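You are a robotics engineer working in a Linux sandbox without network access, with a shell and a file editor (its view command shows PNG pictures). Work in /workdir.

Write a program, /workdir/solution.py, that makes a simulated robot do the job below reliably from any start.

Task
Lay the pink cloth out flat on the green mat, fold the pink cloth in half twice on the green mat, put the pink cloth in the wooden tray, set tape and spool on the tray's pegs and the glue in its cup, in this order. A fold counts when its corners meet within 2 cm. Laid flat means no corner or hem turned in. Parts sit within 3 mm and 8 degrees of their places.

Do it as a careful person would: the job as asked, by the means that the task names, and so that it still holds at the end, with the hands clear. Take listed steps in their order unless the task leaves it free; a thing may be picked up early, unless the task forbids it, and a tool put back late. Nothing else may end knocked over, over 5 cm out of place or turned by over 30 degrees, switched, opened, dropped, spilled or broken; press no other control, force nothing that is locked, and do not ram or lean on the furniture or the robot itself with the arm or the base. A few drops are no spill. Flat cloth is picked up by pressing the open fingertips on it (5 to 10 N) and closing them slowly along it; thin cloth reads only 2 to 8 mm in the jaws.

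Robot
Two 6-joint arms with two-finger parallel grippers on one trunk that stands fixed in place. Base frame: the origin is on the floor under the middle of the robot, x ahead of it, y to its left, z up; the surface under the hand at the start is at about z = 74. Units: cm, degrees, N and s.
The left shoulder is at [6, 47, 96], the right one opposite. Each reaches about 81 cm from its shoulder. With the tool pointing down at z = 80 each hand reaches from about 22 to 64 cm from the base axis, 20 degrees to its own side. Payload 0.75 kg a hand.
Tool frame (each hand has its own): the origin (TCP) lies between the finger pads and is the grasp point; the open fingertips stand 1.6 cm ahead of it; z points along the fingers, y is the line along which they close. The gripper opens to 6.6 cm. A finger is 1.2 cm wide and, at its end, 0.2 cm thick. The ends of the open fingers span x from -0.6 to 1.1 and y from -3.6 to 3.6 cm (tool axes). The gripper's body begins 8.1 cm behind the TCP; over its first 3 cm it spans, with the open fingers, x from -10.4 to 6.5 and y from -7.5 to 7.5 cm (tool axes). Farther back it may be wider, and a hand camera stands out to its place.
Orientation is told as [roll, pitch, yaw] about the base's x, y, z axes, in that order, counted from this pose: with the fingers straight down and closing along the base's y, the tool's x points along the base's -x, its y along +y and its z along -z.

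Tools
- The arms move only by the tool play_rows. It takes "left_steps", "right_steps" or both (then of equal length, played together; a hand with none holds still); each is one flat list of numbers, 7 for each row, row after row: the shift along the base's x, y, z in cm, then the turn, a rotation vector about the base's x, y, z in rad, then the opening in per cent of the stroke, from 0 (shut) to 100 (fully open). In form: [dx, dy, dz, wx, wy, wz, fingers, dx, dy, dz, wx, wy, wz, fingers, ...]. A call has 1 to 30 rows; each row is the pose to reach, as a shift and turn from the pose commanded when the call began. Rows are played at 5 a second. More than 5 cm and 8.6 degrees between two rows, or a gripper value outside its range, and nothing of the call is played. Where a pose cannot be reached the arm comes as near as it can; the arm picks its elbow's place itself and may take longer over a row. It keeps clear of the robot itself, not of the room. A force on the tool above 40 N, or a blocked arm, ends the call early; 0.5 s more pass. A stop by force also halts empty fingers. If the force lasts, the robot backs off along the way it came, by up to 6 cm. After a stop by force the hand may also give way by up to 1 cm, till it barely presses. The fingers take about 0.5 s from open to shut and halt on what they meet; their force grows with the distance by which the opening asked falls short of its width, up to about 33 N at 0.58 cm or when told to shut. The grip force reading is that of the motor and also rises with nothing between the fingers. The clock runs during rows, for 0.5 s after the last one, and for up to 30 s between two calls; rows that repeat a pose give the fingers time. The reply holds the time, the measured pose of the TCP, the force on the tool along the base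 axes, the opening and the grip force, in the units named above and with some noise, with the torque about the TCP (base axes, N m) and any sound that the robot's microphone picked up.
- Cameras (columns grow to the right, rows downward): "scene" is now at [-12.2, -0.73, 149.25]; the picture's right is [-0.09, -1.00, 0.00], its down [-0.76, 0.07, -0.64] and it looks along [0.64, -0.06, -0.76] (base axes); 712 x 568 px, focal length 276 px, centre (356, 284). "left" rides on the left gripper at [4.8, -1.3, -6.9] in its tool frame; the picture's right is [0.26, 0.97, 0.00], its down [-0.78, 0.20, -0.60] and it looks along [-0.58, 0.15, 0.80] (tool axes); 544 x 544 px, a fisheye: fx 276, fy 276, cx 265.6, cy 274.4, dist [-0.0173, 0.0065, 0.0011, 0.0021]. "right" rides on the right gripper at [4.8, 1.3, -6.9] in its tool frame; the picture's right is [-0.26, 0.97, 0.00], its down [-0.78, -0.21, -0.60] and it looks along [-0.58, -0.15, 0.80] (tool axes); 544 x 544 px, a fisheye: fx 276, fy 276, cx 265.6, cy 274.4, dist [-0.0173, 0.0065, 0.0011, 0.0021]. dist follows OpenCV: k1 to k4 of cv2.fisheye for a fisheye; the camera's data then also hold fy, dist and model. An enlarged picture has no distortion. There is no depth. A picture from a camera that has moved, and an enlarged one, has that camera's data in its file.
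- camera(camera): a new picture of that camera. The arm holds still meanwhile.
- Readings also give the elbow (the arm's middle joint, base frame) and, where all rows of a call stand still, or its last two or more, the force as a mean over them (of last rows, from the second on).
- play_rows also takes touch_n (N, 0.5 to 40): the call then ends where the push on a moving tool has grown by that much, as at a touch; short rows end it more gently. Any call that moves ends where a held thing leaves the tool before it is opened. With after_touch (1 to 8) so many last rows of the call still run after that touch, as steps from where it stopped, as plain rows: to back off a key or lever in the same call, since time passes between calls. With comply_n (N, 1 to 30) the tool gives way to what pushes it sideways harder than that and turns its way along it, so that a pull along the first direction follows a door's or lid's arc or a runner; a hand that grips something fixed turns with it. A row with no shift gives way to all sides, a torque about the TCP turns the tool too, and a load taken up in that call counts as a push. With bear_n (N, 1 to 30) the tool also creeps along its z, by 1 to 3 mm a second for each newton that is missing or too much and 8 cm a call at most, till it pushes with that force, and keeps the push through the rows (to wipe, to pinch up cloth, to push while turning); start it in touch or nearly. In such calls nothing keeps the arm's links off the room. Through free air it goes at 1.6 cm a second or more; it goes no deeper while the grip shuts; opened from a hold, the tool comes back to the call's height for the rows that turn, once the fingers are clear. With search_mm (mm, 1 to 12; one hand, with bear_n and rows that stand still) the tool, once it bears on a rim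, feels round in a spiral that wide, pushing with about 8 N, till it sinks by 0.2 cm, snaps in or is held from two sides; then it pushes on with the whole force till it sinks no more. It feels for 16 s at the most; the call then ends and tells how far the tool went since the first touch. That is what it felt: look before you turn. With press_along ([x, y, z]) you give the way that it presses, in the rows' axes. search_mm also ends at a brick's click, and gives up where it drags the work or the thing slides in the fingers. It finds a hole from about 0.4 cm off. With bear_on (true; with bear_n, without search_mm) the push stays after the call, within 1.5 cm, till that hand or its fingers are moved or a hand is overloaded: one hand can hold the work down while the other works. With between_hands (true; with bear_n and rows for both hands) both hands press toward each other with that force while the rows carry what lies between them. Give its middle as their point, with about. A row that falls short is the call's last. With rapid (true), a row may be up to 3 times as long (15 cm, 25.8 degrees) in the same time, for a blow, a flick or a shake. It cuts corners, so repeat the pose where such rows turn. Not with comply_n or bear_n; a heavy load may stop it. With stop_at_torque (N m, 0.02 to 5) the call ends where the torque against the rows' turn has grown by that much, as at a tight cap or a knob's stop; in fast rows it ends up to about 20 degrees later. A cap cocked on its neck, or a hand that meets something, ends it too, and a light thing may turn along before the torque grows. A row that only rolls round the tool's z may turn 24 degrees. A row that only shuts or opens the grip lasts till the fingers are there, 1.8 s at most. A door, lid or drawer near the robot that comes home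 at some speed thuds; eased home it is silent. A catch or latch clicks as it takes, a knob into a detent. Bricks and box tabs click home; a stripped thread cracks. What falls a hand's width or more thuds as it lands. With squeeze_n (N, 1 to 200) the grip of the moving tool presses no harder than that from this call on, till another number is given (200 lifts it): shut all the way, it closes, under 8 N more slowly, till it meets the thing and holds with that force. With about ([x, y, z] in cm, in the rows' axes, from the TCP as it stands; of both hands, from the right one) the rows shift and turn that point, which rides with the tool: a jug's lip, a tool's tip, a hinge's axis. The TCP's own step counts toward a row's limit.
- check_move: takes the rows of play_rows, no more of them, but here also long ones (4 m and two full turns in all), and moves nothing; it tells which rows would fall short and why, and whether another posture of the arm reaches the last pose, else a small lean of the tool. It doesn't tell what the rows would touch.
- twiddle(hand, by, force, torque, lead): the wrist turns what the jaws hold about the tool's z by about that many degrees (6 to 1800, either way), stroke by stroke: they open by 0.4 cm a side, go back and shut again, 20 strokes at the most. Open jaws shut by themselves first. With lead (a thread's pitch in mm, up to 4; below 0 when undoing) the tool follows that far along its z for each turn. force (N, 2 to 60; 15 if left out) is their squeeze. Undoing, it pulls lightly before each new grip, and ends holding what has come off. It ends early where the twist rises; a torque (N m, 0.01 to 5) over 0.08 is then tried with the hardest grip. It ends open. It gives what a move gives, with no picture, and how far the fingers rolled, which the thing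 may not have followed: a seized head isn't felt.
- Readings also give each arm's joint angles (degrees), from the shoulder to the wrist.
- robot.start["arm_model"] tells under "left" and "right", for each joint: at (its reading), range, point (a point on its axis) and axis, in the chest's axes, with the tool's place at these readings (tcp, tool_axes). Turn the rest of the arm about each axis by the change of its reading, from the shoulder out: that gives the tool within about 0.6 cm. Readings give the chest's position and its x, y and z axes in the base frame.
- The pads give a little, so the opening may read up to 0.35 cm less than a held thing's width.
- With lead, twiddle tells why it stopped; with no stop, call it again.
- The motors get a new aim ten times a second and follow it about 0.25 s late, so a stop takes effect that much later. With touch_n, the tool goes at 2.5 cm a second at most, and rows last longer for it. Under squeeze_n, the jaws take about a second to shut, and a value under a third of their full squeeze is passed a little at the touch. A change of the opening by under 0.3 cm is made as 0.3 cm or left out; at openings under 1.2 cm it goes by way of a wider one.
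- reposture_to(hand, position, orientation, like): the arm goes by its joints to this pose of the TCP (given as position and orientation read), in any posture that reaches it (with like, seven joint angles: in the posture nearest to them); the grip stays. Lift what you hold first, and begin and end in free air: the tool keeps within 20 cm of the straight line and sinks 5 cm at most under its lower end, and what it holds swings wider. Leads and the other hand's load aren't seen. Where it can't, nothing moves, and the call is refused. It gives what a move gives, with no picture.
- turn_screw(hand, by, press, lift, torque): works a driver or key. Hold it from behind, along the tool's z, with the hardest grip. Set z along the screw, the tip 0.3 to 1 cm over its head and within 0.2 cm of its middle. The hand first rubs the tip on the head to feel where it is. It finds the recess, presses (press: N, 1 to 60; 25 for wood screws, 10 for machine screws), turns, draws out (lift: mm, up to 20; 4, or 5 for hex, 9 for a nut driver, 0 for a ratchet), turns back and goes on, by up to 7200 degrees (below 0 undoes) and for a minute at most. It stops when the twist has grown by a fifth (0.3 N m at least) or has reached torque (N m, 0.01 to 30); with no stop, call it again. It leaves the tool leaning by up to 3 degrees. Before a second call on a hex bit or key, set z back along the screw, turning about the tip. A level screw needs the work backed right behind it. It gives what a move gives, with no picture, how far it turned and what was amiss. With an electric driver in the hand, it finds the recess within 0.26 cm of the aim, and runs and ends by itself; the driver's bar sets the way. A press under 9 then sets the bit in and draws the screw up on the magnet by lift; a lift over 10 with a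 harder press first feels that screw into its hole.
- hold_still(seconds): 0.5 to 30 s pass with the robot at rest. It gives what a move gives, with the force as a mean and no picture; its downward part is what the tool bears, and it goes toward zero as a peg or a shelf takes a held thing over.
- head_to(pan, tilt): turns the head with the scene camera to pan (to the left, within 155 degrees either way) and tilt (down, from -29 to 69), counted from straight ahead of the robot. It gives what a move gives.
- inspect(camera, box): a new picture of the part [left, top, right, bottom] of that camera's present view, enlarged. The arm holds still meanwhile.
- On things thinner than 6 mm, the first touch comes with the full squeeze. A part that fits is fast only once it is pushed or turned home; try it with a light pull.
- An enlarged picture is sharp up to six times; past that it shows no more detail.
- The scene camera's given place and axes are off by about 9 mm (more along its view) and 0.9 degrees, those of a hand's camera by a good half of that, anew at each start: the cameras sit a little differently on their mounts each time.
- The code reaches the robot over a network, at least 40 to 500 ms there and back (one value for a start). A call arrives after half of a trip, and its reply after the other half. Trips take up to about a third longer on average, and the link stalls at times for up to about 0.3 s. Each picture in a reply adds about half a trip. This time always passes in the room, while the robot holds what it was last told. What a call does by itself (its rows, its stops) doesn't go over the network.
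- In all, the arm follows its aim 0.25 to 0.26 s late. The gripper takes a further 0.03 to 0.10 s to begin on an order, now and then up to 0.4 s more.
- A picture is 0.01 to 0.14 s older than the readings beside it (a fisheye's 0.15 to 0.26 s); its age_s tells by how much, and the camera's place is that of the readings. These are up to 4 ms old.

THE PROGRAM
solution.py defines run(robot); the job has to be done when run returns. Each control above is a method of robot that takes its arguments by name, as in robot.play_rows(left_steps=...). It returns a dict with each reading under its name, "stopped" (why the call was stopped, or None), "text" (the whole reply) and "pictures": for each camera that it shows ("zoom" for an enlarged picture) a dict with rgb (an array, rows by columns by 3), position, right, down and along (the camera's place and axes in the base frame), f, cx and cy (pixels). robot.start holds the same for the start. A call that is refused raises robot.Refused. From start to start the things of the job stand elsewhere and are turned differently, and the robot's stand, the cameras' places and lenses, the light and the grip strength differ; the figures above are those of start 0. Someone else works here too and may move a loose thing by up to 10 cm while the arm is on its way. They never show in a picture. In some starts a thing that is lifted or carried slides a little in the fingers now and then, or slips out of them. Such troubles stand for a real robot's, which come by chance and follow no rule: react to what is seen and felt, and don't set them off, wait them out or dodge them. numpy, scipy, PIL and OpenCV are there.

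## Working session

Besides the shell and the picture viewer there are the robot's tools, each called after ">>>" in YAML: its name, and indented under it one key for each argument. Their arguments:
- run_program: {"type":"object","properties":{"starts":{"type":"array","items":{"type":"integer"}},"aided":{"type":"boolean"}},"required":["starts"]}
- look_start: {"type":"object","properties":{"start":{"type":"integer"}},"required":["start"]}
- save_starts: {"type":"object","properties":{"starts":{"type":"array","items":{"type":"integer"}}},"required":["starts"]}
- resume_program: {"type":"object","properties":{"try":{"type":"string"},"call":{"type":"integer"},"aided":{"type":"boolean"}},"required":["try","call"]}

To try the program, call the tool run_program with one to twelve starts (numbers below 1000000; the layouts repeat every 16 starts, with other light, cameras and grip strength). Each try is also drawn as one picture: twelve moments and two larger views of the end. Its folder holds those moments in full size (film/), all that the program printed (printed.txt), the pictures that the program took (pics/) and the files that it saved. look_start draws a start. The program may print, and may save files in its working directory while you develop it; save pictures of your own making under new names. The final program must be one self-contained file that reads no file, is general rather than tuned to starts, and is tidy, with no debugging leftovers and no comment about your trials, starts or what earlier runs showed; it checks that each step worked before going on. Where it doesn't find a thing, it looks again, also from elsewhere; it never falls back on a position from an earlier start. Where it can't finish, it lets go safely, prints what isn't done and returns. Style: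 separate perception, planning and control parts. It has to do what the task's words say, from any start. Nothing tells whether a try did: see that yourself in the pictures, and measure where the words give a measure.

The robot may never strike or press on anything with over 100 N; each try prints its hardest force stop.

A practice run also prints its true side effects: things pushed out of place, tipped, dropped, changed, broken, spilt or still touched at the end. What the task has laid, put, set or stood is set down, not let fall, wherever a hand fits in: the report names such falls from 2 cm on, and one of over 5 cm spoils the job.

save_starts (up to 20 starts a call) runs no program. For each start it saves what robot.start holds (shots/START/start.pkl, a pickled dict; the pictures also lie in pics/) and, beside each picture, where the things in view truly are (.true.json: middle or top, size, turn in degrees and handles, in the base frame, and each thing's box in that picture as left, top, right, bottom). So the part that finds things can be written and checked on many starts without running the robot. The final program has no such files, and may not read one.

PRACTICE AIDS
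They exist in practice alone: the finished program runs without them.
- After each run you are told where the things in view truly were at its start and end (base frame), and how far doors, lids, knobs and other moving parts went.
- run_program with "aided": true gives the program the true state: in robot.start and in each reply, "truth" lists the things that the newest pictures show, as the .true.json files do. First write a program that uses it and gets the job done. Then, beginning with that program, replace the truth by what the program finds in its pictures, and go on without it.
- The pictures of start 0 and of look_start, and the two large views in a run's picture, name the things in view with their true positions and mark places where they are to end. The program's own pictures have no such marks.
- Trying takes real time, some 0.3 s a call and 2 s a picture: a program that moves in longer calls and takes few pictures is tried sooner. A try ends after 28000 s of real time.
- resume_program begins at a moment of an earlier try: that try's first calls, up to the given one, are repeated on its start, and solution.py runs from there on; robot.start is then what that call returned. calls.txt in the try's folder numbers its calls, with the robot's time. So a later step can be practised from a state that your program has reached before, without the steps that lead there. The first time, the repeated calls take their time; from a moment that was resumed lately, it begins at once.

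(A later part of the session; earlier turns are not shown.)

```bash
cd /workdir; cat src/60_control.py
```

```text
# ======================================================================== control

class Rig:
    """Moves the hands in true coordinates and takes calibrated pictures."""

    def __init__(self, robot):
        self.robot, self.reply = robot, robot.start
        self.arms = {side: Arm(side, robot.start) for side in SIDES}
        self.lag = {side: np.zeros(6) for side in SIDES}
        self.opening = {side: STROKE for side in SIDES}
        self.empty = {side: 0.0 for side in SIDES}
        self.aim = {}
        for side, arm in self.arms.items():
            p, R = arm.read_pose(robot.start)
            self.aim[side] = Place(p + R @ TIPS, bearing(-R[:, 0]))
        self.scene = View(robot.start["pictures"]["scene"])
        self.mat = self.tray = None
        self.standing = {}

    # ---- readings

    def joints(self, side):
        arm = self.arms[side]
        return arm.inverse(*arm.read_pose(self.reply))

    def pose(self, side):
        return self.arms[side].true_pose(self.joints(side))

    def place(self, side):
        return self.aim[side]._replace(p=self.tips(side))

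    def tips(self, side):
        p, R = self.pose(side)
        return p + R @ TIPS

    def lower_tip(self, side):
        p, R = self.pose(side)
        return p + R @ TIPS - R[:, 1] * np.sign(R[2, 1]) * self.width(side) / 2

    def width(self, side):
        return self.reply[side + "_width"]

    # ---- pictures

    def scene_view(self, points):
        """An enlarged picture of the scene camera that shows these points."""
        pixels = self.scene.pixels(points)
        size = np.array(self.scene.rgb.shape[1::-1])
        box = np.r_[np.clip(pixels.min(0), 0, size - 20), np.clip(pixels.max(0), 20, size)]
        reply = self.robot.inspect(camera="scene", box=[int(v) for v in box])
        return View(reply["pictures"]["zoom"]).posed(self.scene.p, self.scene.R)

    def table_view(self, centre, half, height=5.0):
        half = np.broadcast_to(half, 2)
        return self.scene_view([at(centre[:2] + half * [i, j], z) for i in (-1, 1) for j in (-1, 1)
                                for z in (TABLE_Z, TABLE_Z + height)])

    def hand_view(self, side, learn=False):
        """A hand camera's picture; with learn, the mat in it also refines the arm's model."""
        arm = self.arms[side]
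        view = View(self.robot.camera(camera=side)["pictures"][side])
        if learn:
            guess = arm.corrected(view)
            located = locate_on_mat(guess, self.mat)
            if located and (len(arm.sightings) < 3 or norm(located.p - guess.p) < 1.0):
                if len(arm.tip_rays) < 5 and self.width(side) > STROKE - 0.1:
                    arm.learn_fingertips(view)
                arm.learn(view, located)
        return arm.corrected(view)

    def survey(self):
        """Finds the tray, to the right of the mat, and the feet of the parts; the right hand is to be parked."""
        centre = self.mat.to_base([0.0, -38.0])
        for half in ((28.0, 30.0), (36.0, 42.0)):
            view = self.table_view(centre, half, 10.0)
            tray = find_tray(view, centre)
            if tray is not None:
                break
            self.go("right", self.rest_place("right").moved([-6.0, -14.0, 6.0]))
        else:
            raise Trouble("the tray is not in view")
        self.tray, self.standing = tray, {}
        for part in PARTS:
            self.spot(view, part, tray.to_base([-14.0, 0.0]), 32.0)

    def spot(self, view, part, centre, half):
        """Notes where a part stands, if this view shows it on the table, the mat or the tray."""
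        foot = find_part(view, part, centre, half)
        if foot is None or self.level_at(foot) != TABLE_Z:
            foot = find_part(view, part, centre, half, TRAY_Z) if foot is None else foot
            foot = None if foot is None else find_part(view, part, foot, 2.0, self.level_at(foot))
        if foot is not None:
            self.standing[part] = foot

    def level_at(self, xy):
        x, y = self.tray.to_local(xy)
        if TRAY_NEAR - 1.0 < x < TRAY_HALF and abs(y) < TRAY_HALF + 1.0:
            return TRAY_Z
        return MAT_Z if np.abs(self.mat.to_local(xy)).max() < MAT_HALF else TABLE_Z

    def room(self, side):
        return Room(self.arms[side], self.tray, self.standing, self.tips(OTHER[side]))

    # ---- motion

    def _leg(self, starts, ends, speed):
        """Joint readings for the rows of one straight leg, the same number for each hand."""
        turns = {s: self.arms[s].way_round(starts[s], ends[s]) for s in ends}
        size = max(max(norm(ends[s].p - starts[s].p), abs(turns[s]) / 3,
                       norm(np.subtract(ends[s][2:], starts[s][2:])) / 3) for s in ends)
        count = 2 + int(size / 1.5)
        tracks, effort = {}, np.full(count - 1, 1e-6)
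        for side, end in ends.items():
            tracks[side] = self.arms[side].track(starts[side], end, turns[side], count)
            p, R = self.arms[side].forward(tracks[side])
            angles = np.linalg.norm(turn_vector(R[1:] @ R[:-1].transpose(0, 2, 1)), axis=1)
            effort = np.max([effort, np.linalg.norm(np.diff(p, axis=0), axis=1) / speed, np.degrees(angles) / 6.8], 0)
        run = np.r_[0.0, np.cumsum(effort)]
        marks = np.linspace(0.0, run[-1], math.ceil(run[-1]) + 1)
        return {s: np.array([np.interp(marks, run, joint) for joint in t.T]).T for s, t in tracks.items()}

    def _commands(self, side, track):
        """Commanded joints for a track, led ahead of it by each joint's friction band."""
        now = self.joints(side)
        fade = np.clip(1.0 - np.arange(len(track)) / min(len(track) - 1, 6), 0.0, 1.0)[:, None]
        track = track + fade * (now - track[0])
        lags, anchor = [self.lag[side]], now.copy()
        for q in track[1:]:
            moves = np.abs(q - anchor) > 0.001
            lags.append(np.where(moves, np.sign(q - anchor) * Arm.FRICTION, lags[-1]))
            anchor[moves] = q[moves]
        self.lag[side] = lags[-1]
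        return track + np.array(lags)

    def follow(self, paths, speed=3.6, settle=0, opening=None, may_stop=False, **options):
        """Moves one or both hands through lists of places; speed is in cm a row."""
        starts, legs = {side: self.place(side) for side in paths}, []
        for ends in zip(*paths.values()):
            ends = dict(zip(paths, ends))
            legs.append(self._leg(starts, ends, speed))
            starts = ends
        poses = {}
        for side in paths:
            track = np.vstack([legs[0][side][:1]] + [leg[side][1:] for leg in legs])
            poses[side] = self._commands(side, track)
            self.aim[side] = starts[side]
            if opening is not None:
                self.opening[side] = opening
        while self._too_long(poses).any():
            gaps = np.nonzero(self._too_long(poses))[0]
            poses = {s: np.insert(q, gaps + 1, (q[gaps] + q[gaps + 1]) / 2, 0) for s, q in poses.items()}
        poses = {s: self.arms[s].forward(np.vstack([q] + [q[-1:]] * settle)) for s, q in poses.items()}
        count = len(next(iter(poses.values()))[0]) - 1
        bounds = np.linspace(0, count, math.ceil(count / 30) + 1).round().astype(int)
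        for first, last in zip(bounds[:-1], bounds[1:]):
            rows = {side: np.c_[p[first + 1:last + 1] - p[first], turn_vector(R[first + 1:last + 1] @ R[first].T),
                                np.full(last - first, self.opening[side])] for side, (p, R) in poses.items()}
            stopped = self.play(rows, **options)
            if stopped:
                for side in paths:
                    self.lag[side] = np.zeros(6)
                    self.aim[side] = self.place(side)._replace(heading=bearing(self.pose(side)[1][:, 1]) - 90.0)
                if may_stop:
                    return stopped
                raise Trouble(stopped)
        return None

    def _too_long(self, commands):
        long = False
        for side, q in commands.items():
            p, R = self.arms[side].forward(q)
            turns = np.linalg.norm(turn_vector(R[1:] @ R[:-1].transpose(0, 2, 1)), axis=1)
            long = long | (np.linalg.norm(np.diff(p, axis=0), axis=1) > 4.9) | (np.degrees(turns) > 8.4)
        return long

    def play(self, rows, **options):
        """Plays rows whose last column is the opening in cm; returns why it stopped, if it did."""
        scale = [1, 1, 1, 1, 1, 1, 100.0 / STROKE]
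        steps = {side + "_steps": [round(float(v), 5) for v in (np.asarray(r) * scale).ravel()]
                 for side, r in rows.items()}
        self.reply = self.robot.play_rows(**steps, **options)
        return self.reply["stopped"]

    def go(self, side, *places, **options):
        return self.follow({side: places}, **options)

    def reach(self, side, place, tolerance, tries=3, speed=2.0):
        """Goes to a place and corrects until the hand is there."""
        for _ in range(tries):
            if norm(self.tips(side) - place.p) < tolerance:
                break
            self.go(side, place, settle=1, speed=speed)

    def home_in(self, places, tolerance, slack=0.0):
        """Comes down to places the same way each time, so that the joints' friction repeats, till they are met.

        Up to slack is borne in other directions than that in which the fingers close.
        """
        def is_met(side, place):
            miss = self.tips(side) - place.p
            return abs(miss[:2] @ toward(place.heading + 90.0)) < tolerance and norm(miss) < max(tolerance, slack)

        for _ in range(4):
            backs = {side: at(0.8 * toward(self.arms[side].azimuth(p.p) + 140.0), 1.1) for side, p in places.items()}
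            self.follow({side: [p.moved(backs[side])._replace(roll=p.roll + 1.5), p] for side, p in places.items()},
                        speed=0.7, settle=1)
            places = {side: place for side, place in places.items() if not is_met(side, place)}
            if not places:
                break

    def sink(self, side, depth, **options):
        """Goes slowly straight down, with no allowance for joints that turn round."""
        depths = np.linspace(0.0, depth, 2 + int(depth / 0.2))[1:]
        return self.play({side: [[0, 0, -d, 0, 0, 0, self.opening[side]] for d in depths]}, **options)

    def fingers(self, sides, *openings, **options):
        """Works the fingers through these openings while the hands stand still."""
        for side in sides:
            self.opening[side] = openings[-1]
        return self.play({side: [[0, 0, 0, 0, 0, 0, w] for w in openings] for side in sides}, **options)

    def rest_place(self, side):
        p = at(self.arms[side].shoulder[:2] + 27.0 * toward(-SIGN[side] * 8.0), 102.0)
        return Place(p, self.arms[side].azimuth(p))

    def way_up(self, side, z):
        """Places that lift a hand to at least this height, and then to where it can turn clear of the other one."""
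        start, away = self.place(side), (self.tips(side) - self.tips(OTHER[side]))[:2]
        top = self.arms[side].upright(start).at_height(max(start.p[2], z))
        return [start.at_height(min(start.p[2] + 4.0, top.p[2])), top.moved(at(unit(away) * np.clip(27.0 - norm(away), 0.0, 8.0), 0.0))]

    def park(self, *sides):
        """Lifts open hands and takes them out of the scene camera's way."""
        paths = {side: self.way_up(side, 86.0) + [self.rest_place(side)] for side in sides
                 if norm(self.tips(side) - self.rest_place(side).p) > 2.0}
        if paths:
            self.follow(paths, may_stop=True)
        for side in paths:
            twist, bend = self.reply[side + "_joint angles"][4:6]
            if abs(twist) > 60.0 or bend < 20.0 or norm(self.tips(side) - self.rest_place(side).p) > 5.0:
                self.untangle(side)

    def untangle(self, side):
        """Brings an arm that has stuck, or whose wrist has turned over, to its rest place in its usual posture."""
        rest = self.rest_place(side)
        self.go(side, self.place(side).at_height(max(self.tips(side)[2], 97.0)), may_stop=True)
        self.reply = self.robot.reposture_to(hand=side, position=[float(v) for v in rest.p + TIP_AHEAD * UP],
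                                             orientation=[0.0, 0.0, rest.heading],
                                             like=list(self.robot.start[side + "_joint angles"]))
        self.lag[side], self.aim[side] = np.zeros(6), rest

    def gather(self, sides, opening):
        """Presses the open fingertips on the table and closes them slowly along it."""
        width = self.opening[sides[0]]
        closing = np.linspace(width, opening, 1 + math.ceil((width - opening) / 0.9))
        if self.fingers(sides, *[width] * 11, *closing, opening, opening, bear_n=6.0, press_along=DOWNWARD):
            self.fingers(sides, opening, opening)

    def shut(self, *sides):
        if self.fingers(sides, 0.0):
            self.fingers(sides, 0.0)

    def holds(self, side):
        return self.opening[side] == 0.0 and self.width(side) > self.empty[side] + 0.105

    def let_go_safely(self):
        """Lowers what the hands hold until it is borne, opens them and takes them away."""
        try:
            for side in SIDES:
                if self.holds(side):
                    self.go(side, self.place(side).at_height(TABLE_Z + 1.5), speed=1.0, touch_n=8.0, may_stop=True)
            self.fingers(SIDES, STROKE)
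            self.park(*SIDES)
        except (Trouble, self.robot.Refused) as trouble:
            print("could not take the hands away:", trouble)

    # ---- calibration

    def calibrate(self):
        """Ties the scene camera and both arms to the mat, whose lines give true poses."""
        self.follow({side: [self.rest_place(side)] for side in SIDES}, opening=0.0, settle=3)
        self.empty = {side: self.width(side) for side in SIDES}
        self.scene = View(self.robot.camera(camera="scene")["pictures"]["scene"])
        mat = find_mat(self.scene)
        if mat is None:
            raise Trouble("the mat is not in view")
        view = self.table_view(mat.origin, MAT_HALF + 4.0, 0.0)
        mat = find_mat(view) or mat
        fit = fit_grid(view, mat.yaw, rough=False)
        if fit is not None:
            R, phase, height = fit
            view = view.posed(at(view.p, MAT_Z + height), turn("z", mat.yaw) @ R)
            mat = mat._replace(origin=(find_mat(view) or mat).origin)
            mat = mat._replace(origin=mat.to_base(wrap(mat.to_local(view.p) - phase, 2.0)))
            self.scene = self.scene.posed(view.p, view.R)
        self.mat = mat
        near = ((-15, 16, 86, 0), (-14, 17, 82, 55), (6, 17, 83, -10), (-3, 15, 79, -45), (-3, 4, 84, -35))
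        turns = {"left": (0, 1, 2, 3, 4), "right": (4, 3, 2, 1, 0)}
        for step in range(len(near)):
            paths = {}
            for side in SIDES:
                x, y, z, spin = near[turns[side][step]]
                p = at(mat.to_base([x, SIGN[side] * y]), z)
                paths[side] = [Place(p, self.arms[side].azimuth(p) + SIGN[side] * spin)]
            self.follow(paths, opening=STROKE, settle=2)
            for side in SIDES:
                self.hand_view(side, learn=True)
        if min(len(arm.sightings) for arm in self.arms.values()) < 2:
            raise Trouble("the hand cameras do not see the mat")
        self.park(*SIDES)
        self.survey()
```

```bash
cd /workdir; cat src/70_spread.py
```

```text
# ======================================================================== the job: cloth

class ClothHands:
    """Finds the cloth, takes hold of it and lets go of it."""

    def __init__(self, rig):
        self.rig, self.bites = rig, {}

    def holding(self):
        return [side for side in SIDES if self.rig.holds(side)]

    def look(self):
        """The cloth's outline; where it is missing or cut off, the free hands leave and the view widens."""
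        rig, centre = self.rig, np.array([47.0, 12.0])
        outline = find_cloth(rig.table_view(centre, (27.0, 48.0)), centre, 60.0)
        if outline is None or np.abs(outline.points - centre)[:, 1].max() > 47.0:
            rig.park(*[side for side in SIDES if side not in self.holding()])
            outline = find_cloth(rig.table_view(centre * [1, 0], (40.0, 75.0)), centre * [1, 0], 75.0)
        if outline is None:
            raise Trouble("the cloth is not in view")
        return outline

    def hover(self, outline, places, opening):
        """Takes hands to just over these places, and makes sure that a loose cloth still lies as it did."""
        rig, loose = self.rig, not self.holding()
        rig.follow({side: rig.way_up(side, MAT_Z + 9.0) + [place.moved(9.0 * UP), place.moved(3.0 * UP)]
                    for side, place in places.items()}, opening=opening)
        if loose:
            now = find_cloth(rig.table_view(outline.middle, 32.0), outline.middle, 36.0)
            if now is not None and not outline.holds(now, 1.3):
                raise Trouble("the cloth has been moved")

    def take(self, outline, grips, arch_width=ARCH_WIDTH):
        """Takes the cloth with these grips, which are of one kind; tells whether all their hands hold it."""
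        rig, sides = self.rig, [grip.side for grip in grips]
        self.hover(outline, {grip.side: grip.stand for grip in grips}, PINCH_WIDTH)
        rig.follow({grip.side: [grip.stand.moved(0.5 * UP)] for grip in grips}, speed=1.2, settle=1)
        if grips[0].blade is None:
            rig.gather(sides, 0.0)
            return self.lift(sides, 3.0)
        rig.gather(sides, arch_width)
        strokes = self.slip_under(grips)
        return bool(strokes) and all(self.shut_at_corner(grip, strokes[grip.side]) for grip in grips)

    def see_bite(self, grip):
        rig, side = self.rig, grip.side
        self.bites[side] = find_bite(rig.hand_view(side), rig.lower_tip(side), rig.pose(side)[1], grip.nook)
        return self.bites[side]

    def slip_under(self, grips):
        """Hands that have just raised arches lean over and slide a finger under them; returns the strokes that did it."""
        rig, strokes = self.rig, {}
        for grip in grips:
            edge = grip.nook.point((rig.tips(grip.side)[:2] - grip.nook.xy) @ grip.nook.along, 0.3)
            strokes[grip.side] = Stroke(grip.blade, edge, grip.nook.inward, rig.level_at(edge))
        rig.follow({side: [rig.place(side).moved(4.0 * UP), stroke.place(-3.0, 5.0, 0.0)._replace(roll=stroke.blade.roll / 5)]
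                    for side, stroke in strokes.items()}, speed=1.5, opening=ARCH_WIDTH)
        for approach in (((-3.5, 2.5), (-2.0, 0.8)), ((-2.0, 0.9),), ((-2.0, 0.9),)):
            sides = [grip.side for grip in grips]
            self.glide({side: strokes[side] for side in sides}, approach, speed=2.0, settle=2)
            for side in sides:
                stroke = strokes[side]
                strokes[side] = stroke._replace(edge=find_mouth(rig.hand_view(side), at(stroke.edge, stroke.floor), stroke.inward))
            self.slide_in({side: strokes[side] for side in sides})
            grips = [grip for grip in grips if self.see_bite(grip).cover < LEAST_COVER]
            if not grips:
                return strokes
        return None

    def glide(self, strokes, steps, **options):
        """Takes the lower fingers through steps of depth and height; the height is counted from that of skimming."""
        paths = {side: [stroke.place(depth, stroke.skim() + height, BLADE_WIDTH) for depth, height in steps]
                 for side, stroke in strokes.items()}
        return self.rig.follow(paths, opening=BLADE_WIDTH, **options)

    def slide_in(self, strokes):
        """The lower fingers cross the edge along the floor; one that catches goes on a little higher."""
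        rig = self.rig
        stopped = self.glide(strokes, ((-1.8, 0.5), (-1.2, 0.0), (0.6, 0.0)), speed=0.5, touch_n=22.0, may_stop=True)
        if stopped:
            caught = [side for side in strokes if side in stopped] or list(strokes)
            rig.follow({side: [rig.place(side).moved(0.6 * UP)] for side in caught}, speed=0.5)
            self.glide({side: stroke._replace(floor=stroke.floor + 0.3 * (side in caught)) for side, stroke in strokes.items()},
                       ((0.6, 0.0),), speed=0.5)
        self.glide(strokes, ((BITE - 0.3, 0.3),), speed=0.8, settle=1)

    def shut_at_corner(self, grip, stroke):
        """Slides a finger along under the edge till the tail is short enough, and shuts the hand there.

        That pushes the arch ahead of it, which may lengthen the tail; so a grip that has to be exact looks again.
        """
        rig, side, nook, floor = self.rig, grip.side, grip.nook, stroke.floor - MAT_Z
        xy = stroke.point(BITE - 0.3) + 0.3 * nook.inward
        xy = xy - (min(self.bites[side].tail, (xy - nook.xy) @ nook.along + 1.0) - grip.tail) * nook.along
        rig.go(side, grip.blade.place(xy, floor + 0.6, BLADE_WIDTH), speed=0.8, settle=1)
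        if grip.tail == TAIL and self.see_bite(grip).tail > TAIL + 0.6:
            xy = xy - min(self.bites[side].tail - TAIL, 3.0) * nook.along
            rig.go(side, grip.blade.place(xy, floor + 0.6, BLADE_WIDTH), speed=0.8, settle=1)
        rig.go(side, *[grip.blade.place(xy, floor + 0.8, width) for width in (2.0, 1.0)], opening=2.0, speed=0.8)
        rig.shut(side)
        return rig.holds(side)

    def slide_round(self, outline, places):
        """Shut fingertips press lightly on the cloth and slide it; places tells where they are from 0 to 1 of the way."""
        rig, pressing = self.rig, dict(bear_n=2.0, press_along=DOWNWARD)
        self.hover(outline, places(0.0), 0.0)
        rig.follow({side: [place.moved(1.1 * UP)] for side, place in places(0.0).items()}, speed=1.2, settle=1)
        rig.fingers(SIDES, *[0.0] * 9, **pressing)
        steps = [places(u) for u in np.linspace(0.0, 1.0, 7)[1:]]
        rig.follow({side: [step[side].at_height(rig.tips(side)[2]) for step in steps] for side in SIDES}, speed=1.3, **pressing)
        rig.park(*SIDES)

    def lift(self, sides, height):
        """Lifts hands that have just shut on the cloth; tells whether they all hold it."""
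        rig = self.rig
        rig.follow({side: [rig.place(side).moved(height * UP)] for side in sides}, speed=1.5, may_stop=True)
        return all(rig.holds(side) for side in sides)

    def release(self, *sides, park=True, gap=1.4):
        """Opens the fingers; those of a hand that is rolled over open only by a gap, and are drawn out backward."""
        rig = self.rig
        rolled = [side for side in sides if abs(rig.aim[side].roll) > 20.0]
        for group, opening in (([side for side in sides if side not in rolled], PINCH_WIDTH),
                               ([side for side in rolled if rig.opening[side] < gap], gap)):
            if group:
                rig.fingers(group, opening)
        if rolled:
            backs = {side: -unit(rig.pose(side)[1][:2, 2]) for side in rolled}
            rig.follow({side: [rig.place(side).moved(at(d * back, z)) for d, z in ((2.0, 1.0), (4.0, 2.0), (6.0, 6.0))]
                        for side, back in backs.items()}, speed=1.2, may_stop=True)
        if park:
            rig.park(*sides)

    def leave(self, pair, goal):
        """Lets go of an end that has been set down, and smooths its corners."""
        self.release(*SIDES, park=False)
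        pair.smooth(goal)
        self.rig.park(*SIDES)

    def put_down(self):
        """Lowers whatever the hands still hold, and lets go of it."""
        rig, held = self.rig, self.holding()
        if any(rig.tips(side)[2] > MAT_Z + 4.0 for side in held):
            rig.follow({side: [rig.place(side).at_height(MAT_Z + 3.0)._replace(tilt=0.0)] for side in held}, may_stop=True)
        self.release(*SIDES)


class Pair:
    """Two upright hands on the cloth, which move like the ends of one bar so that the cloth is never twisted.

    The bar's heading is the way that it faces with the left hand on its left. The drape is the way
    in which the cloth leaves the hands: 0 is ahead, 90 downward and 180 backward.
    """
    drape = 90.0

    def __init__(self, rig):
        self.rig = rig
        left, right = (rig.tips(side)[:2] for side in SIDES)
        self.middle, self.heading, self.span = (left + right) / 2, bearing(left - right) - 90.0, norm(left - right)
        self.offsets = {side: rig.aim[side].heading - self.heading for side in SIDES}

    def hand_place(self, side, p, heading, drape):
        return self.rig.arms[side].allowed(Place(p, heading + self.offsets[side]))

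    def places(self, middle, height, drape=90.0, heading=None):
        heading = self.heading if heading is None else heading
        return {side: self.hand_place(side, at(middle + SIGN[side] * toward(heading + 90.0) * self.span / 2, MAT_Z + height),
                                      heading, drape) for side in SIDES}

    def follow(self, *steps, **options):
        self.rig.follow({side: [step[side] for step in steps] for side in SIDES}, **options)
        if not all(self.rig.holds(side) for side in SIDES):
            raise Trouble("the cloth has slipped out")

    def hang(self, middle, height):
        """Lifts the cloth clear of the table and turns the bar square to the mat."""
        turning = wrap(self.rig.mat.yaw - self.heading)
        steps = [self.places(self.middle + u * (middle - self.middle), np.interp(u, (0, 1), (12.0, height)),
                             np.interp(u, (-0.3, 0.7), (self.drape, 90.0)), self.heading + u * turning)
                 for u in (0.1, 0.35, 0.7, 1.0)]
        self.heading += turning
        self.follow({side: self.rig.place(side).moved(4.0 * UP) for side in SIDES}, *steps, speed=3.0, settle=1)

    def stretch(self, most):
        """Draws the hands apart until the cloth between them is taut, or this long."""
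        rig = self.rig
        for side in 3 * SIDES:
            before = self.span
            if before > most - 2.0:
                self.span = max(before, min(before + 1.0, most))
                return
            rig.fingers([side], *[0.0] * 10, bear_n=2.0, press_along=[0, SIGN[side], 0])
            self.span = norm(rig.tips("left") - rig.tips("right"))
            if self.span - before < 1.2:
                self.span -= 0.5
                return


class LeaningPair(Pair):
    """Two hands that hold the corners of one end by their faces; they lean outward and turn over with the cloth."""
    SMOOTHING = ((-0.5, -0.3, 5.0), (-0.5, -0.5, 1.2), (1.0, 1.2, 0.7), (1.0, 1.2, 0.2), (1.0, 1.2, 4.0))
    lean = LEAN

    def __init__(self, rig, body):
        """Body is the way along the side hems from the corners that are held."""
        super().__init__(rig)
        self.drape = 0.0 if toward(self.heading) @ body > 0 else 180.0

    def hand_place(self, side, p, heading, drape):
        return sideways_place(side, p, heading, self.lean, max(drape - self.drape, -60.0))

    def advance(self, goal, *steps, **options):
        """Goes forward and down; each step tells how far short of the goal the held end is, its height and its drape."""
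        self.follow(*[self.places(goal - short * toward(self.heading), height, drape) for short, height, drape in steps],
                    settle=1, **options)

    def set_down(self, goal, *steps):
        self.advance(goal, *steps, (0.5, 3.0, 160.0), speed=1.7)
        self.advance(goal, (0.0, 1.8, 160.0), speed=1.0)

    def smooth(self, goal):
        """Strokes the corners that have been let go outward with shut fingers, so that they lie flat."""
        self.lean, span, steps = 30.0, self.span, []
        for ahead, outward, height in self.SMOOTHING:
            self.span = span + 2.0 * outward
            steps.append(self.places(goal + ahead * toward(self.heading), height, 180.0))
        self.rig.follow({side: [step[side] for step in steps] for side in SIDES}, opening=0.0, speed=1.2, may_stop=True)


class Spreader(ClothHands):
    """Opens the cloth out by hanging it up and laying it down as a trail, from better grips each time."""
    # The way down on which the free hem is only just dragged, so that it cannot tuck itself under.
    DESCENT = ((34.5, 32.5, 90.0), (31.0, 31.0, 90.0), (27.0, 29.0, 90.0), (21.0, 25.0, 93.0), (15.0, 20.0, 98.0),
               (9.5, 13.5, 110.0), (5.5, 8.8, 130.0), (2.5, 5.5, 148.0))
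    ONE_LAYER = 0.215            # the most that a single layer reads between the fingers

    def __init__(self, rig, folded):
        super().__init__(rig)
        self.goal = room_on_mat(rig.mat, (47.0, -2.0), CLOTH / 2)
        self.preferred = unit([1.0, 1.0]) * folded       # where a folded cloth has its open corners
        self.lays = 0            # lays from two hands since the cloth was last taken as a heap
        self.near_misses = 0     # lays that left the cloth nearly flat
        self.misses = 0          # failed tries in a row at taking an end
        self.clean = []          # the hands that hold a corner and nothing else, the latest last

    def run(self):
        """Works on the cloth until it lies flat on the mat."""
        for _ in range(40):
            try:
                sheet = Sheet(self.look(), self.rig.mat)
                if self.is_flat(sheet) and self.is_placed(sheet):
                    return
                self.work_on(sheet)
            except Trouble as trouble:
                print("spreading:", trouble)
                self.put_down()
        raise Trouble("the cloth does not lie flat")

    def is_flat(self, sheet):
        """Handling leaves creases, so that small flaws count for less after several lays."""
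        return sheet.flaw_as_open() < min(0.8 + 0.15 * self.near_misses, 1.6)

    def is_placed(self, sheet):
        rig = self.rig
        return (sheet.extent < MAT_HALF - 0.3 and norm(sheet.corners.mean(0) - self.goal) < 5.0
                and all(plan_bite(rig.room(side), sheet.outline, near_nook(sheet, side)) for side in SIDES))

    def work_on(self, sheet):
        is_open = sheet.cover > (0.45 if self.lays else 0.6) and self.lays < (10 if sheet.cover > 0.85 else 5)
        grips = is_open and end_grips({side: self.rig.room(side) for side in SIDES}, sheet.outline, self.misses)
        if grips:
            self.lays, self.misses = self.lays + 1, self.misses + 1
            self.lay_from_end(sheet.outline, grips)
            self.near_misses, self.misses = self.near_misses + (sheet.flaw_as_open() < 2.5), 0
        else:
            self.lays, self.misses, self.clean = 0, 0, []
            self.find_diagonal(sheet.outline)
            self.find_end()
            self.lays = 1

    def take_one_of(self, sides, outline, find):
        """One of these hands takes the cheapest grip that find offers and that is new; returns that hand."""
        tried = []
        for _ in range(4):
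            grip = cheapest(grip.costing(12.0 * sum(map(grip.resembles, tried)))
                            for side in sides for grip in find(self.rig.room(side), outline))
            if grip is None:
                break
            tried.append(grip)
            self.clean = [side for side in self.clean if side != grip.side and self.rig.holds(side)]
            if self.take(outline, [grip]):
                thin = self.rig.width(grip.side) < self.rig.empty[grip.side] + self.ONE_LAYER
                self.clean += [grip.side] * bool(grip.blade and grip.tail < ASKEW_TAIL and thin)
                return grip.side
            self.release(grip.side)
            outline = self.look()
        raise Trouble("the hand found no hold")

    def trail(self, side):
        """Hangs the cloth from one hand and lays it down behind that hand; returns its outline."""
        rig, sign = self.rig, SIGN[side]
        top, low = np.array([27.0, -sign * 13.0, 123.0]), np.array([67.0, sign * 13.0, MAT_Z + 2.0])
        top, low = (Place(p, -sign * 35.0) for p in (top, low))
        upright = rig.arms[side].upright(rig.place(side)).moved(8.0 * UP)
        rig.go(side, upright, upright.at_height(max(upright.p[2], 100.0)), top, settle=3)
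        rig.go(side, low.moved(at(4.0 * unit((top.p - low.p)[:2]), 1.5)), low, speed=3.0)
        outline = self.look()
        if not rig.holds(side) or outline.depth(low.p) < -12.0:
            raise Trouble("the cloth has slipped out")
        return outline

    def find_diagonal(self, outline):
        """Passes the trail's tip from hand to hand until they hold it far apart, one of them by a corner alone."""
        side = self.take_one_of(SIDES, outline, lambda room, o: heap_grips(room, o, self.preferred))
        self.preferred = np.zeros(2)
        for trails, least in enumerate((30.0, 30.0, 27.0, 25.0, 25.0)):
            outline, held = self.trail(side), self.rig.tips(side)[:2]
            length = norm(far_tip(outline, held).xy - held)
            if length < least:
                self.release(side)
                outline = self.look()
            tail = ASKEW_TAIL if self.clean and length > CLOTH + 4.0 else LOOSE_TAIL
            side = self.take_one_of([hand for hand in SIDES if hand not in self.holding()], outline,
                                    lambda room, o: tip_grips(room, o, held, tail))
            if len(self.holding()) == 2:
                if self.clean or trails >= 2:
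                    self.clean = self.clean or [side]
                    return
                self.release(OTHER[side])
        raise Trouble("the cloth stays bunched")

    def lay_roughly(self, most):
        """Hangs the cloth from both hands, at most this far apart, and lays it down behind them."""
        pair = Pair(self.rig)
        pair.hang(np.array([32.0, 0.0]), CLOTH + 1.0)
        pair.stretch(most)
        pair.follow(pair.places(np.array([25.0, 0.0]), CLOTH), settle=4)
        pair.follow(*[pair.places(np.array([x, 0.0]), z) for x, z in ((33.0, 30.0), (44.0, 22.0), (57.0, 8.0), (64.0, 2.0))],
                    speed=2.5)
        if pair.span < 19.0:
            raise Trouble("the hands hold the cloth too close together")

    def find_end(self):
        """Lays the cloth from both hands; one keeps its corner and the other takes a trailing one, until a whole end trails."""
        rig, keeper = self.rig, self.clean[-1]
        for lays in range(4):
            picker = OTHER[keeper]
            self.lay_roughly(CLOTH + 3.0)
            outline, held, other = self.look(), rig.tips(keeper)[:2], rig.tips(picker)[:2]
            if lays == 3 or (outline.area > 0.5 * CLOTH ** 2 and any(abs(facing) > 140.0 for facing, _ in open_ends(outline))):
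                break
            self.release(picker, park=False)
            self.take_one_of([picker], outline, lambda room, o: trailing_grips(room, o, held, other))
            keeper = self.clean[-1] if self.clean else picker
        self.release(*SIDES)

    def lay_from_end(self, outline, grips):
        """Hangs the cloth from both corners of one end, and lays it down so that it is drawn smooth at the last."""
        if not self.take(outline, grips):
            raise Trouble("a corner is not in the hand")
        if grips[0].blade is None:
            self.lay_roughly(CLOTH - 2 * BITE)
            self.release(*SIDES)
            return
        pair, ahead = LeaningPair(self.rig, grips[0].nook.along), toward(self.rig.mat.yaw)
        end = self.goal + (CLOTH / 2 - TAIL) * ahead
        pair.hang(end - 31.0 * ahead, CLOTH + 1.5)
        pair.stretch(CLOTH - sum(np.clip(bite.cover, 1.0, 2.8) for bite in self.bites.values()))
        pair.follow(pair.places(end - 37.5 * ahead, CLOTH + 1.0), speed=2.0, settle=4)
        pair.set_down(end, *self.DESCENT)
        self.leave(pair, end)
```

```bash
cd /workdir; cat src/75_fold.py src/90_parts.py src/95_job.py
```

```text
class Folder(ClothHands):
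    """Folds the open cloth into a strip, and the strip into a packet."""
    STRIP_BERTHS = (7.5, 5.8, 8.6, 6.6)      # where the arch is raised, try by try: not every spot lifts both layers

    def __init__(self, rig, patience):
        super().__init__(rig)
        self.patience = patience

    def checked(self, folds):
        """How the cloth lies, if it is folded truly this often."""
        sheet = Sheet(self.look(), self.rig.mat)
        if (sheet.flaw_as_folded(folds) if folds else sheet.flaw_as_open() / 1.7) > self.patience:
            raise Spoilt(f"the cloth does not lie true after {folds} folds")
        if sheet.extent > MAT_HALF and folds != 1:
            raise Spoilt("the cloth is not on the mat")
        return sheet

    def attempt(self, step, folds):
        """Does a step on the cloth, which is folded this often; again after a mishap that left it so."""
        for tries in range(4):
            sheet = self.checked(folds)
            try:
                return step(sheet, tries)
            except Trouble as trouble:
                print("folding:", trouble)
                self.put_down()
        raise Spoilt("the cloth could not be picked up")

    def run(self):
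        self.attempt(self.fold_once, 0)
        self.attempt(self.fold_again, 1)
        self.checked(2)

    def near_grips(self, sheet, berth):
        grips = [plan_bite(self.rig.room(side), sheet.outline, near_nook(sheet, side), berth) for side in SIDES]
        if not all(grips):
            raise Spoilt("the cloth is out of place")
        return grips

    def fold_once(self, sheet, tries):
        if not self.take(sheet.outline, self.near_grips(sheet, ARCH_BERTH + 1.2 * (tries % 2))):
            raise Trouble("a corner is not in the hand")
        self.turn_over(sheet, self.overhangs(sheet), 0.5, (0.0, -0.4))

    def fold_again(self, strip, tries):
        """Turns the strip lengthwise, takes its near end, and turns that over onto the far end."""
        goal = room_on_mat(self.rig.mat, (46.5, -3.0), (CLOTH / 2, CLOTH / 4))
        if norm(strip.corners.mean(0) - goal) > 2.5 or strip.sides[0] < strip.sides[1]:
            self.turn_strip(strip, goal)
            strip = self.checked(1)
        berth = self.STRIP_BERTHS[tries]
        if not self.take(strip.outline, [leaning_apart(grip, berth) for grip in self.near_grips(strip, berth)], 1.8):
            raise Trouble("a corner is not in the hand")
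        overhangs = self.overhangs(strip)
        self.check_layers(near_nook(strip, "left"), overhangs[0][0])
        self.turn_over(strip, overhangs, 0.8, (0.6, 0.0))

    def turn_strip(self, strip, goal):
        """Slides the strip to the goal, its crease to the right."""
        middle, k = strip.corners.mean(0), int(strip.sides[0] > strip.sides[1])
        way = bearing(strip.middles[k] - strip.middles[k + 2]) % 360.0

        def places(u):
            now = way + u * (180.0 + self.rig.mat.yaw - way)
            return {side: Place(at(middle + u * (goal - middle) + SIGN[side] * (11.0 + 0.3 * u) * toward(now), MAT_Z),
                                now - (260.0 if side == "left" else 90.0)) for side in SIDES}

        self.slide_round(strip.outline, places)

    def overhangs(self, sheet):
        """For each hand that has just taken a near corner, how far that stands out backward and outward."""
        rig, middle = self.rig, sheet.corners.mean(0)
        view, overhangs = rig.table_view(sheet.middles[1], (8.0, sheet.sides[1] / 2 + 5.0)), []
        for side in SIDES:
            nook, tips = near_nook(sheet, side), rig.tips(side)
            outline = find_cloth(view, middle, 30.0, tips[2])
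            seen = outline.overhang(tips[:2], -nook.along, -nook.inward) if outline else None
            overhangs.append(np.array([TAIL, BITE - 0.5]) if seen is None else np.clip(seen, 0.5, (4.5, 3.2)))
        return overhangs

    def check_layers(self, nook, tail):
        """Lifts the left hand's corner a little, to see that no layer stays behind."""
        rig, start = self.rig, self.rig.place("left")
        rig.go("left", start.moved(at(2.0 * nook.along + 1.2 * nook.inward, 5.0)), speed=1.5, settle=1)
        if self.look().depth(start.p[:2] - 0.7 * tail * nook.along) > -2.2:
            rig.go("left", start.moved(at(-0.5 * nook.inward, 0.0)), speed=1.5, settle=1)
            raise Trouble("a layer is not in the hand")

    def turn_over(self, sheet, overhangs, left_weight, excess):
        """Lifts the near end, which draws the cloth straight, sees where the far end then lies, and lays it on that.

        The weight tells how much the left corner counts where both cannot be met. The excess, forward and
        to the left, makes up for what the uppermost layer draws back when the packet is taken to the tray.
        """
        rig = self.rig
        pair = LeaningPair(rig, toward(rig.mat.yaw))
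        pair.span = min(sheet.sides[1], CLOTH) - 1.22 * (overhangs[0][1] + overhangs[1][1]) - 0.1

        def far_end(corners):
            """The bar's middle and heading with the held corners on these far ones."""
            across = unit(corners[0] - corners[1])
            left, right = (corner - tail * toward(bearing(across) - 90.0) - SIGN[side] * 1.15 * bite * across
                           for side, corner, (tail, bite) in zip(SIDES, corners, overhangs))
            half = unit(left - right) * pair.span / 2
            return left_weight * (left - half) + (1.0 - left_weight) * (right + half) + excess, bearing(half) - 90.0

        goal, heading = far_end(sheet.corners[[0, 3]])
        raised = goal - (CLOTH - 3.0) * toward(heading)
        pair.follow(pair.places(pair.middle, 5.0, 15.0), pair.places((pair.middle + raised) / 2, 9.5, 40.0, heading),
                    pair.places(raised, 15.0, 70.0, heading), speed=1.7, settle=2)
        corners = Sheet(self.look(), rig.mat).corners[[0, 3]]
        goal, pair.heading = far_end(corners)
        pair.advance(goal, (13.0, 13.0, 100.0), (7.0, 9.5, 125.0), (2.5, 5.5, 148.0), speed=1.7)
        corners = [find_corner(rig.hand_view(side), corner, toward(pair.heading), toward(pair.heading + SIGN[side] * 90.0))
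                   for side, corner in zip(SIDES, corners)]
        goal, pair.heading = far_end(corners)
        pair.set_down(goal)
        self.leave(pair, goal)


class Stower(ClothHands):
    """Pinches the packet's closed corner, which ties its layers together, and draws it into the tray."""
    SIDE = "right"
    DEPTH = 3.7                  # from the corner to the pinch
    HIGH = 4.6
    # In the tray's frame: x, y, height and heading. The bend swings the trailing packet square to the tray.
    WAY_IN = ((-3.0, 12.0, HIGH, 95.0), (-4.0, -2.0, HIGH, 92.0), (-2.5, -5.5, HIGH, 100.0), (3.2, -6.4, 3.6, 125.0),
              (5.9, -6.5, 1.8, 135.0))

    def run(self):
        rig = self.rig
        way = rig.mat.yaw + 45.0                 # from the closed corner to the packet's middle
        for _ in range(5):
            rig.survey()
            outline = self.look()
            if not outline.is_packet():
                break
            if self.is_stowed():
                return
            try:
                self.take_packet(Sheet(outline, Frame(outline.middle, way - 45.0)))
                try:
                    self.draw_in()
                finally:
                    way = rig.aim[self.SIDE].heading
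            except Trouble as trouble:
                print("stowing:", trouble)
            self.put_down()
        self.fetch(self.look())
        raise Spoilt("the cloth does not lie folded in the tray")

    def is_stowed(self):
        tray = self.rig.tray
        outline = find_cloth(self.rig.table_view(tray.origin, 22.0), tray.origin, 22.0, TRAY_Z + 0.4)
        return bool(outline) and outline.is_packet() and np.abs(tray.to_local(outline.points)).max() < TRAY_HALF - 0.3

    def take_packet(self, packet):
        rig, corner = self.rig, packet.corners[2]
        way = bearing(packet.corners.mean(0) - corner)
        stand = plan_touch(rig.arms[self.SIDE], corner + self.DEPTH * toward(way), way)
        if stand is None or abs(np.abs(rig.tray.to_local(stand.p)).max() - TRAY_HALF) < 3.6:
            raise Trouble("the packet's corner is not free")
        if not self.take(packet.outline, [Grip(self.SIDE, stand.at_height(rig.level_at(stand.p)))]):
            raise Trouble("the packet is not in the hand")

    def draw_in(self):
        """The hand always moves away from the packet, which trails on the table and over the rim."""
        rig, side, start = self.rig, self.SIDE, self.rig.place(self.SIDE)
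        middle, (_, y) = start.p[:2] + 8.5 * toward(start.heading), rig.tray.to_local(start.p)
        if y > TRAY_HALF + 10.0:
            turning = wrap(100.0 - start.heading)
            rig.go(side, *[Place(at(middle - (9.2 + 7.0 * u) * toward(start.heading + u * turning), MAT_Z + self.HIGH),
                                 start.heading + 0.8 * u * turning) for u in (0.3, 0.65, 1.0)], speed=1.5)
            rig.tray = find_tray(rig.table_view(rig.tray.origin, 30.0), rig.tray.origin) or rig.tray
        steps = [step for step in self.WAY_IN[:-1] if step[1] < y - 3.0] + [self.WAY_IN[-1]]
        rig.go(side, *[Place(at(rig.tray.to_base(step[:2]), MAT_Z + step[2]), rig.tray.yaw + step[3]) for step in steps],
               speed=1.4, settle=1)
        rig.fingers([side], 4.5)
        rig.go(side, rig.place(side).moved(7.0 * UP), speed=1.5)

    def fetch(self, outline):
        """Takes a cloth that lies badly in or by the tray back to the mat."""
        rig, side, tray = self.rig, self.SIDE, self.rig.tray
        if np.abs(tray.to_local(outline.points)).max(1).min() > TRAY_HALF + 4.0:
            return
        spots = np.mgrid[-7.0:7.1:1.0, -7.0:30.1:1.0].reshape(2, -1).T
        spots = tray.to_base(spots[np.abs(spots[:, 1] - TRAY_HALF) > 5.0])
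        spot = max(spots, key=outline.depth)
        place = plan_touch(rig.arms[side], spot, tray.yaw)
        if place and outline.depth(spot) > 0.0 and self.take(outline, [Grip(side, place.moved(0.6 * UP))]):
            over_mat = Place(at(rig.mat.origin, MAT_Z + 30.0), tray.yaw)
            rig.go(side, rig.place(side).at_height(over_mat.p[2]), over_mat, over_mat.moved([0.0, -6.0, -26.0]), may_stop=True)
        self.put_down()


# ======================================================================== the job: parts

class Hold(NamedTuple):
    """A held part's foot and axis in the tool's axes, the foot counted from the fingertips."""
    foot: np.ndarray
    axis: np.ndarray


class Setter:
    """Sets the parts on their pegs and in the cup, with the right hand."""
    SIDE = "right"

    def __init__(self, rig):
        self.rig, self.arm = rig, rig.arms[self.SIDE]

    def is_seated(self, part, foot):
        return foot is not None and norm(self.rig.tray.to_local(foot) - part.seat) < 0.35

    def run(self):
        rig = self.rig
        for _ in range(9):
            try:
                rig.park(self.SIDE)
                rig.survey()
                part = next((part for part in PARTS if not self.is_seated(part, self.find(part))), None)
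                if part is None:
                    return
                foot = rig.standing.pop(part)
                self.set(part, foot, rig.room(self.SIDE))
            except Trouble as trouble:
                print("setting:", trouble)
        raise Trouble("not all parts are in their places")

    def find(self, part):
        """A part's foot; one that the scene camera does not show is looked for with the hand's camera."""
        rig = self.rig
        for spot in rig.tray.to_base([[-17.0, 2.0], [-17.0, -17.0], [-17.0, 17.0], [0.0, -15.0]]):
            if part in rig.standing:
                break
            rig.go(self.SIDE, Place(at(spot, TABLE_Z + 18.0), rig.tray.yaw), opening=STROKE, settle=2)
            rig.spot(rig.hand_view(self.SIDE), part, spot, 16.0)
        if part not in rig.standing:
            raise Trouble(f"the {part.name} is not in view")
        return rig.standing[part]

    def grips(self, part):
        return abs(self.rig.width(self.SIDE) - 2 * part.radius + 0.2) < 0.5

    def set(self, part, foot, room):
        """Takes a part to its seat; if it does not go home there, it is put back where it stood."""
        rig, side = self.rig, self.SIDE
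        try:
            hold = self.pick(part, foot, room)
            home = rig.place(side)
            route = room.route(part, home, self.over_seat(part, hold, part.lip + 1.3))
            try:
                rig.go(side, *route[:2], speed=2.0)
                rig.go(side, *route[2:], speed=2.0, settle=2)
                if not any(self.insert(part, hold) for _ in range(3)):
                    raise Trouble(f"the {part.name} does not go home")
            except Trouble:
                if self.grips(part):
                    rig.go(side, rig.place(side).at_height(route[2].p[2]), route[1], route[0], speed=1.5, settle=1)
                    rig.go(side, home, speed=0.6, touch_n=10.0, may_stop=True)
                raise
        finally:
            rig.fingers([side], max(grasp_opening(part), rig.opening[side]))
            rig.go(side, rig.place(side).moved((part.height - part.grip + 2.0) * UP), speed=1.5, may_stop=True)

    def pick(self, part, expected, room):
        rig, side = self.rig, self.SIDE
        grasp = room.grasp(part, expected)
        above = grasp.at_height(expected[2] + max(part.height, 3.0) + 1.5)
        if part.height > 5.0:
            above = above.moved(at(-3.0 * toward(above.heading), 0.0))
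        rig.go(side, above.at_height(TABLE_Z + 15.0), above, opening=STROKE, settle=2)
        foot = refit_part(rig.hand_view(side), part, expected)
        if foot is None:
            raise Trouble(f"the {part.name} is not where it was")
        grasp = grasp._replace(p=foot + part.grip * UP)
        rig.opening[side] = grasp_opening(part)
        rig.home_in({side: grasp.at_height(foot[2] + part.height + 0.5)}, 0.2)
        rig.go(side, grasp, speed=1.0, settle=1)
        rig.fingers([side], 0.0, 0.0, squeeze_n=part.squeeze)
        if not self.grips(part):
            raise Trouble(f"the {part.name} is not in the hand")
        R = rig.pose(side)[1]
        return Hold((foot - rig.tips(side)) @ R * [1, 0, 1], UP @ R * [1, 0, 1])

    def over_seat(self, part, hold, height):
        """The place at which the held part stands upright, this high over its seat."""
        tilt = math.degrees(math.atan2(-hold.axis[0], -hold.axis[2]))
        place = Place(at(self.rig.tray.to_base(part.seat), TRAY_Z + height), self.rig.tray.yaw, tilt)
        return place.moved(-self.arm.rotation(place) @ hold.foot)

    def sight(self, part, hold):
        """Sees the tray and the held part in one picture; returns how the part is held."""
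        rig = self.rig
        view, tips, R = rig.hand_view(self.SIDE), rig.tips(self.SIDE), rig.pose(self.SIDE)[1]
        self.rig.tray = fit_tray(view, self.rig.tray) or self.rig.tray
        foot, axis, share = fit_part(view, part, tips + R @ hold.foot, turn("z", rig.aim[self.SIDE].heading),
                                     (0.2, 0.05, 0.06, 0.003, 0.02))
        if share < 0.35:
            raise Trouble(f"the {part.name} has shifted in the hand")
        return Hold((foot - tips) @ R, axis @ R)

    def height_over_seat(self, hold):
        return (self.rig.tips(self.SIDE) + self.rig.pose(self.SIDE)[1] @ hold.foot)[2] - TRAY_Z

    def insert(self, part, hold):
        """One try at lowering the part onto its seat; after a miss it is over the seat again."""
        rig, side = self.rig, self.SIDE
        hold = self.sight(part, hold)
        rig.home_in({side: self.over_seat(part, hold, part.lip + 0.3)}, 0.08)
        rig.sink(side, 1.2, touch_n=5.0)
        if self.height_over_seat(hold) > part.lip - 0.55:
            rig.fingers([side], 0.0, 0.0, 0.0, bear_n=6.0, search_mm=3, press_along=DOWNWARD)
        hold = self.sight(part, hold)
        if self.height_over_seat(hold) > part.lip - 0.55:
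            rig.go(side, self.over_seat(part, hold, part.lip + 1.0), speed=1.0, settle=2)
            return False
        rig.go(side, self.over_seat(part, hold, 0.0), speed=0.6, settle=1, may_stop=True)
        return True


# ======================================================================== the whole job

def fold_and_stow(rig, todo):
    """Takes the cloth through its steps; where one fails, the cloth is spread out afresh."""
    steps = list(todo)
    for tries, patience in enumerate((1.0, 1.0, 1.1, 1.2, 1.4, 2.0)):
        todo[:] = steps
        Spreader(rig, folded=tries > 0).run()
        todo.pop(0)
        try:
            Folder(rig, patience).run()
            todo.pop(0)
            Stower(rig).run()
            todo.pop(0)
            return
        except (Spoilt, Trouble) as trouble:
            print("starting over with the cloth:", trouble)
            ClothHands(rig).put_down()
    raise Trouble("the cloth keeps failing")


def run(robot):
    rig = Rig(robot)
    todo = ["lay the cloth out flat", "fold it twice", "put it in the tray", "set tape, spool and glue"]
    try:
        rig.calibrate()
        fold_and_stow(rig, todo)
        Setter(rig).run()
    except (Trouble, robot.Refused) as trouble:
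        print(f"gave up ({trouble}); not done: {', '.join(todo)}")
        rig.let_go_safely()
```

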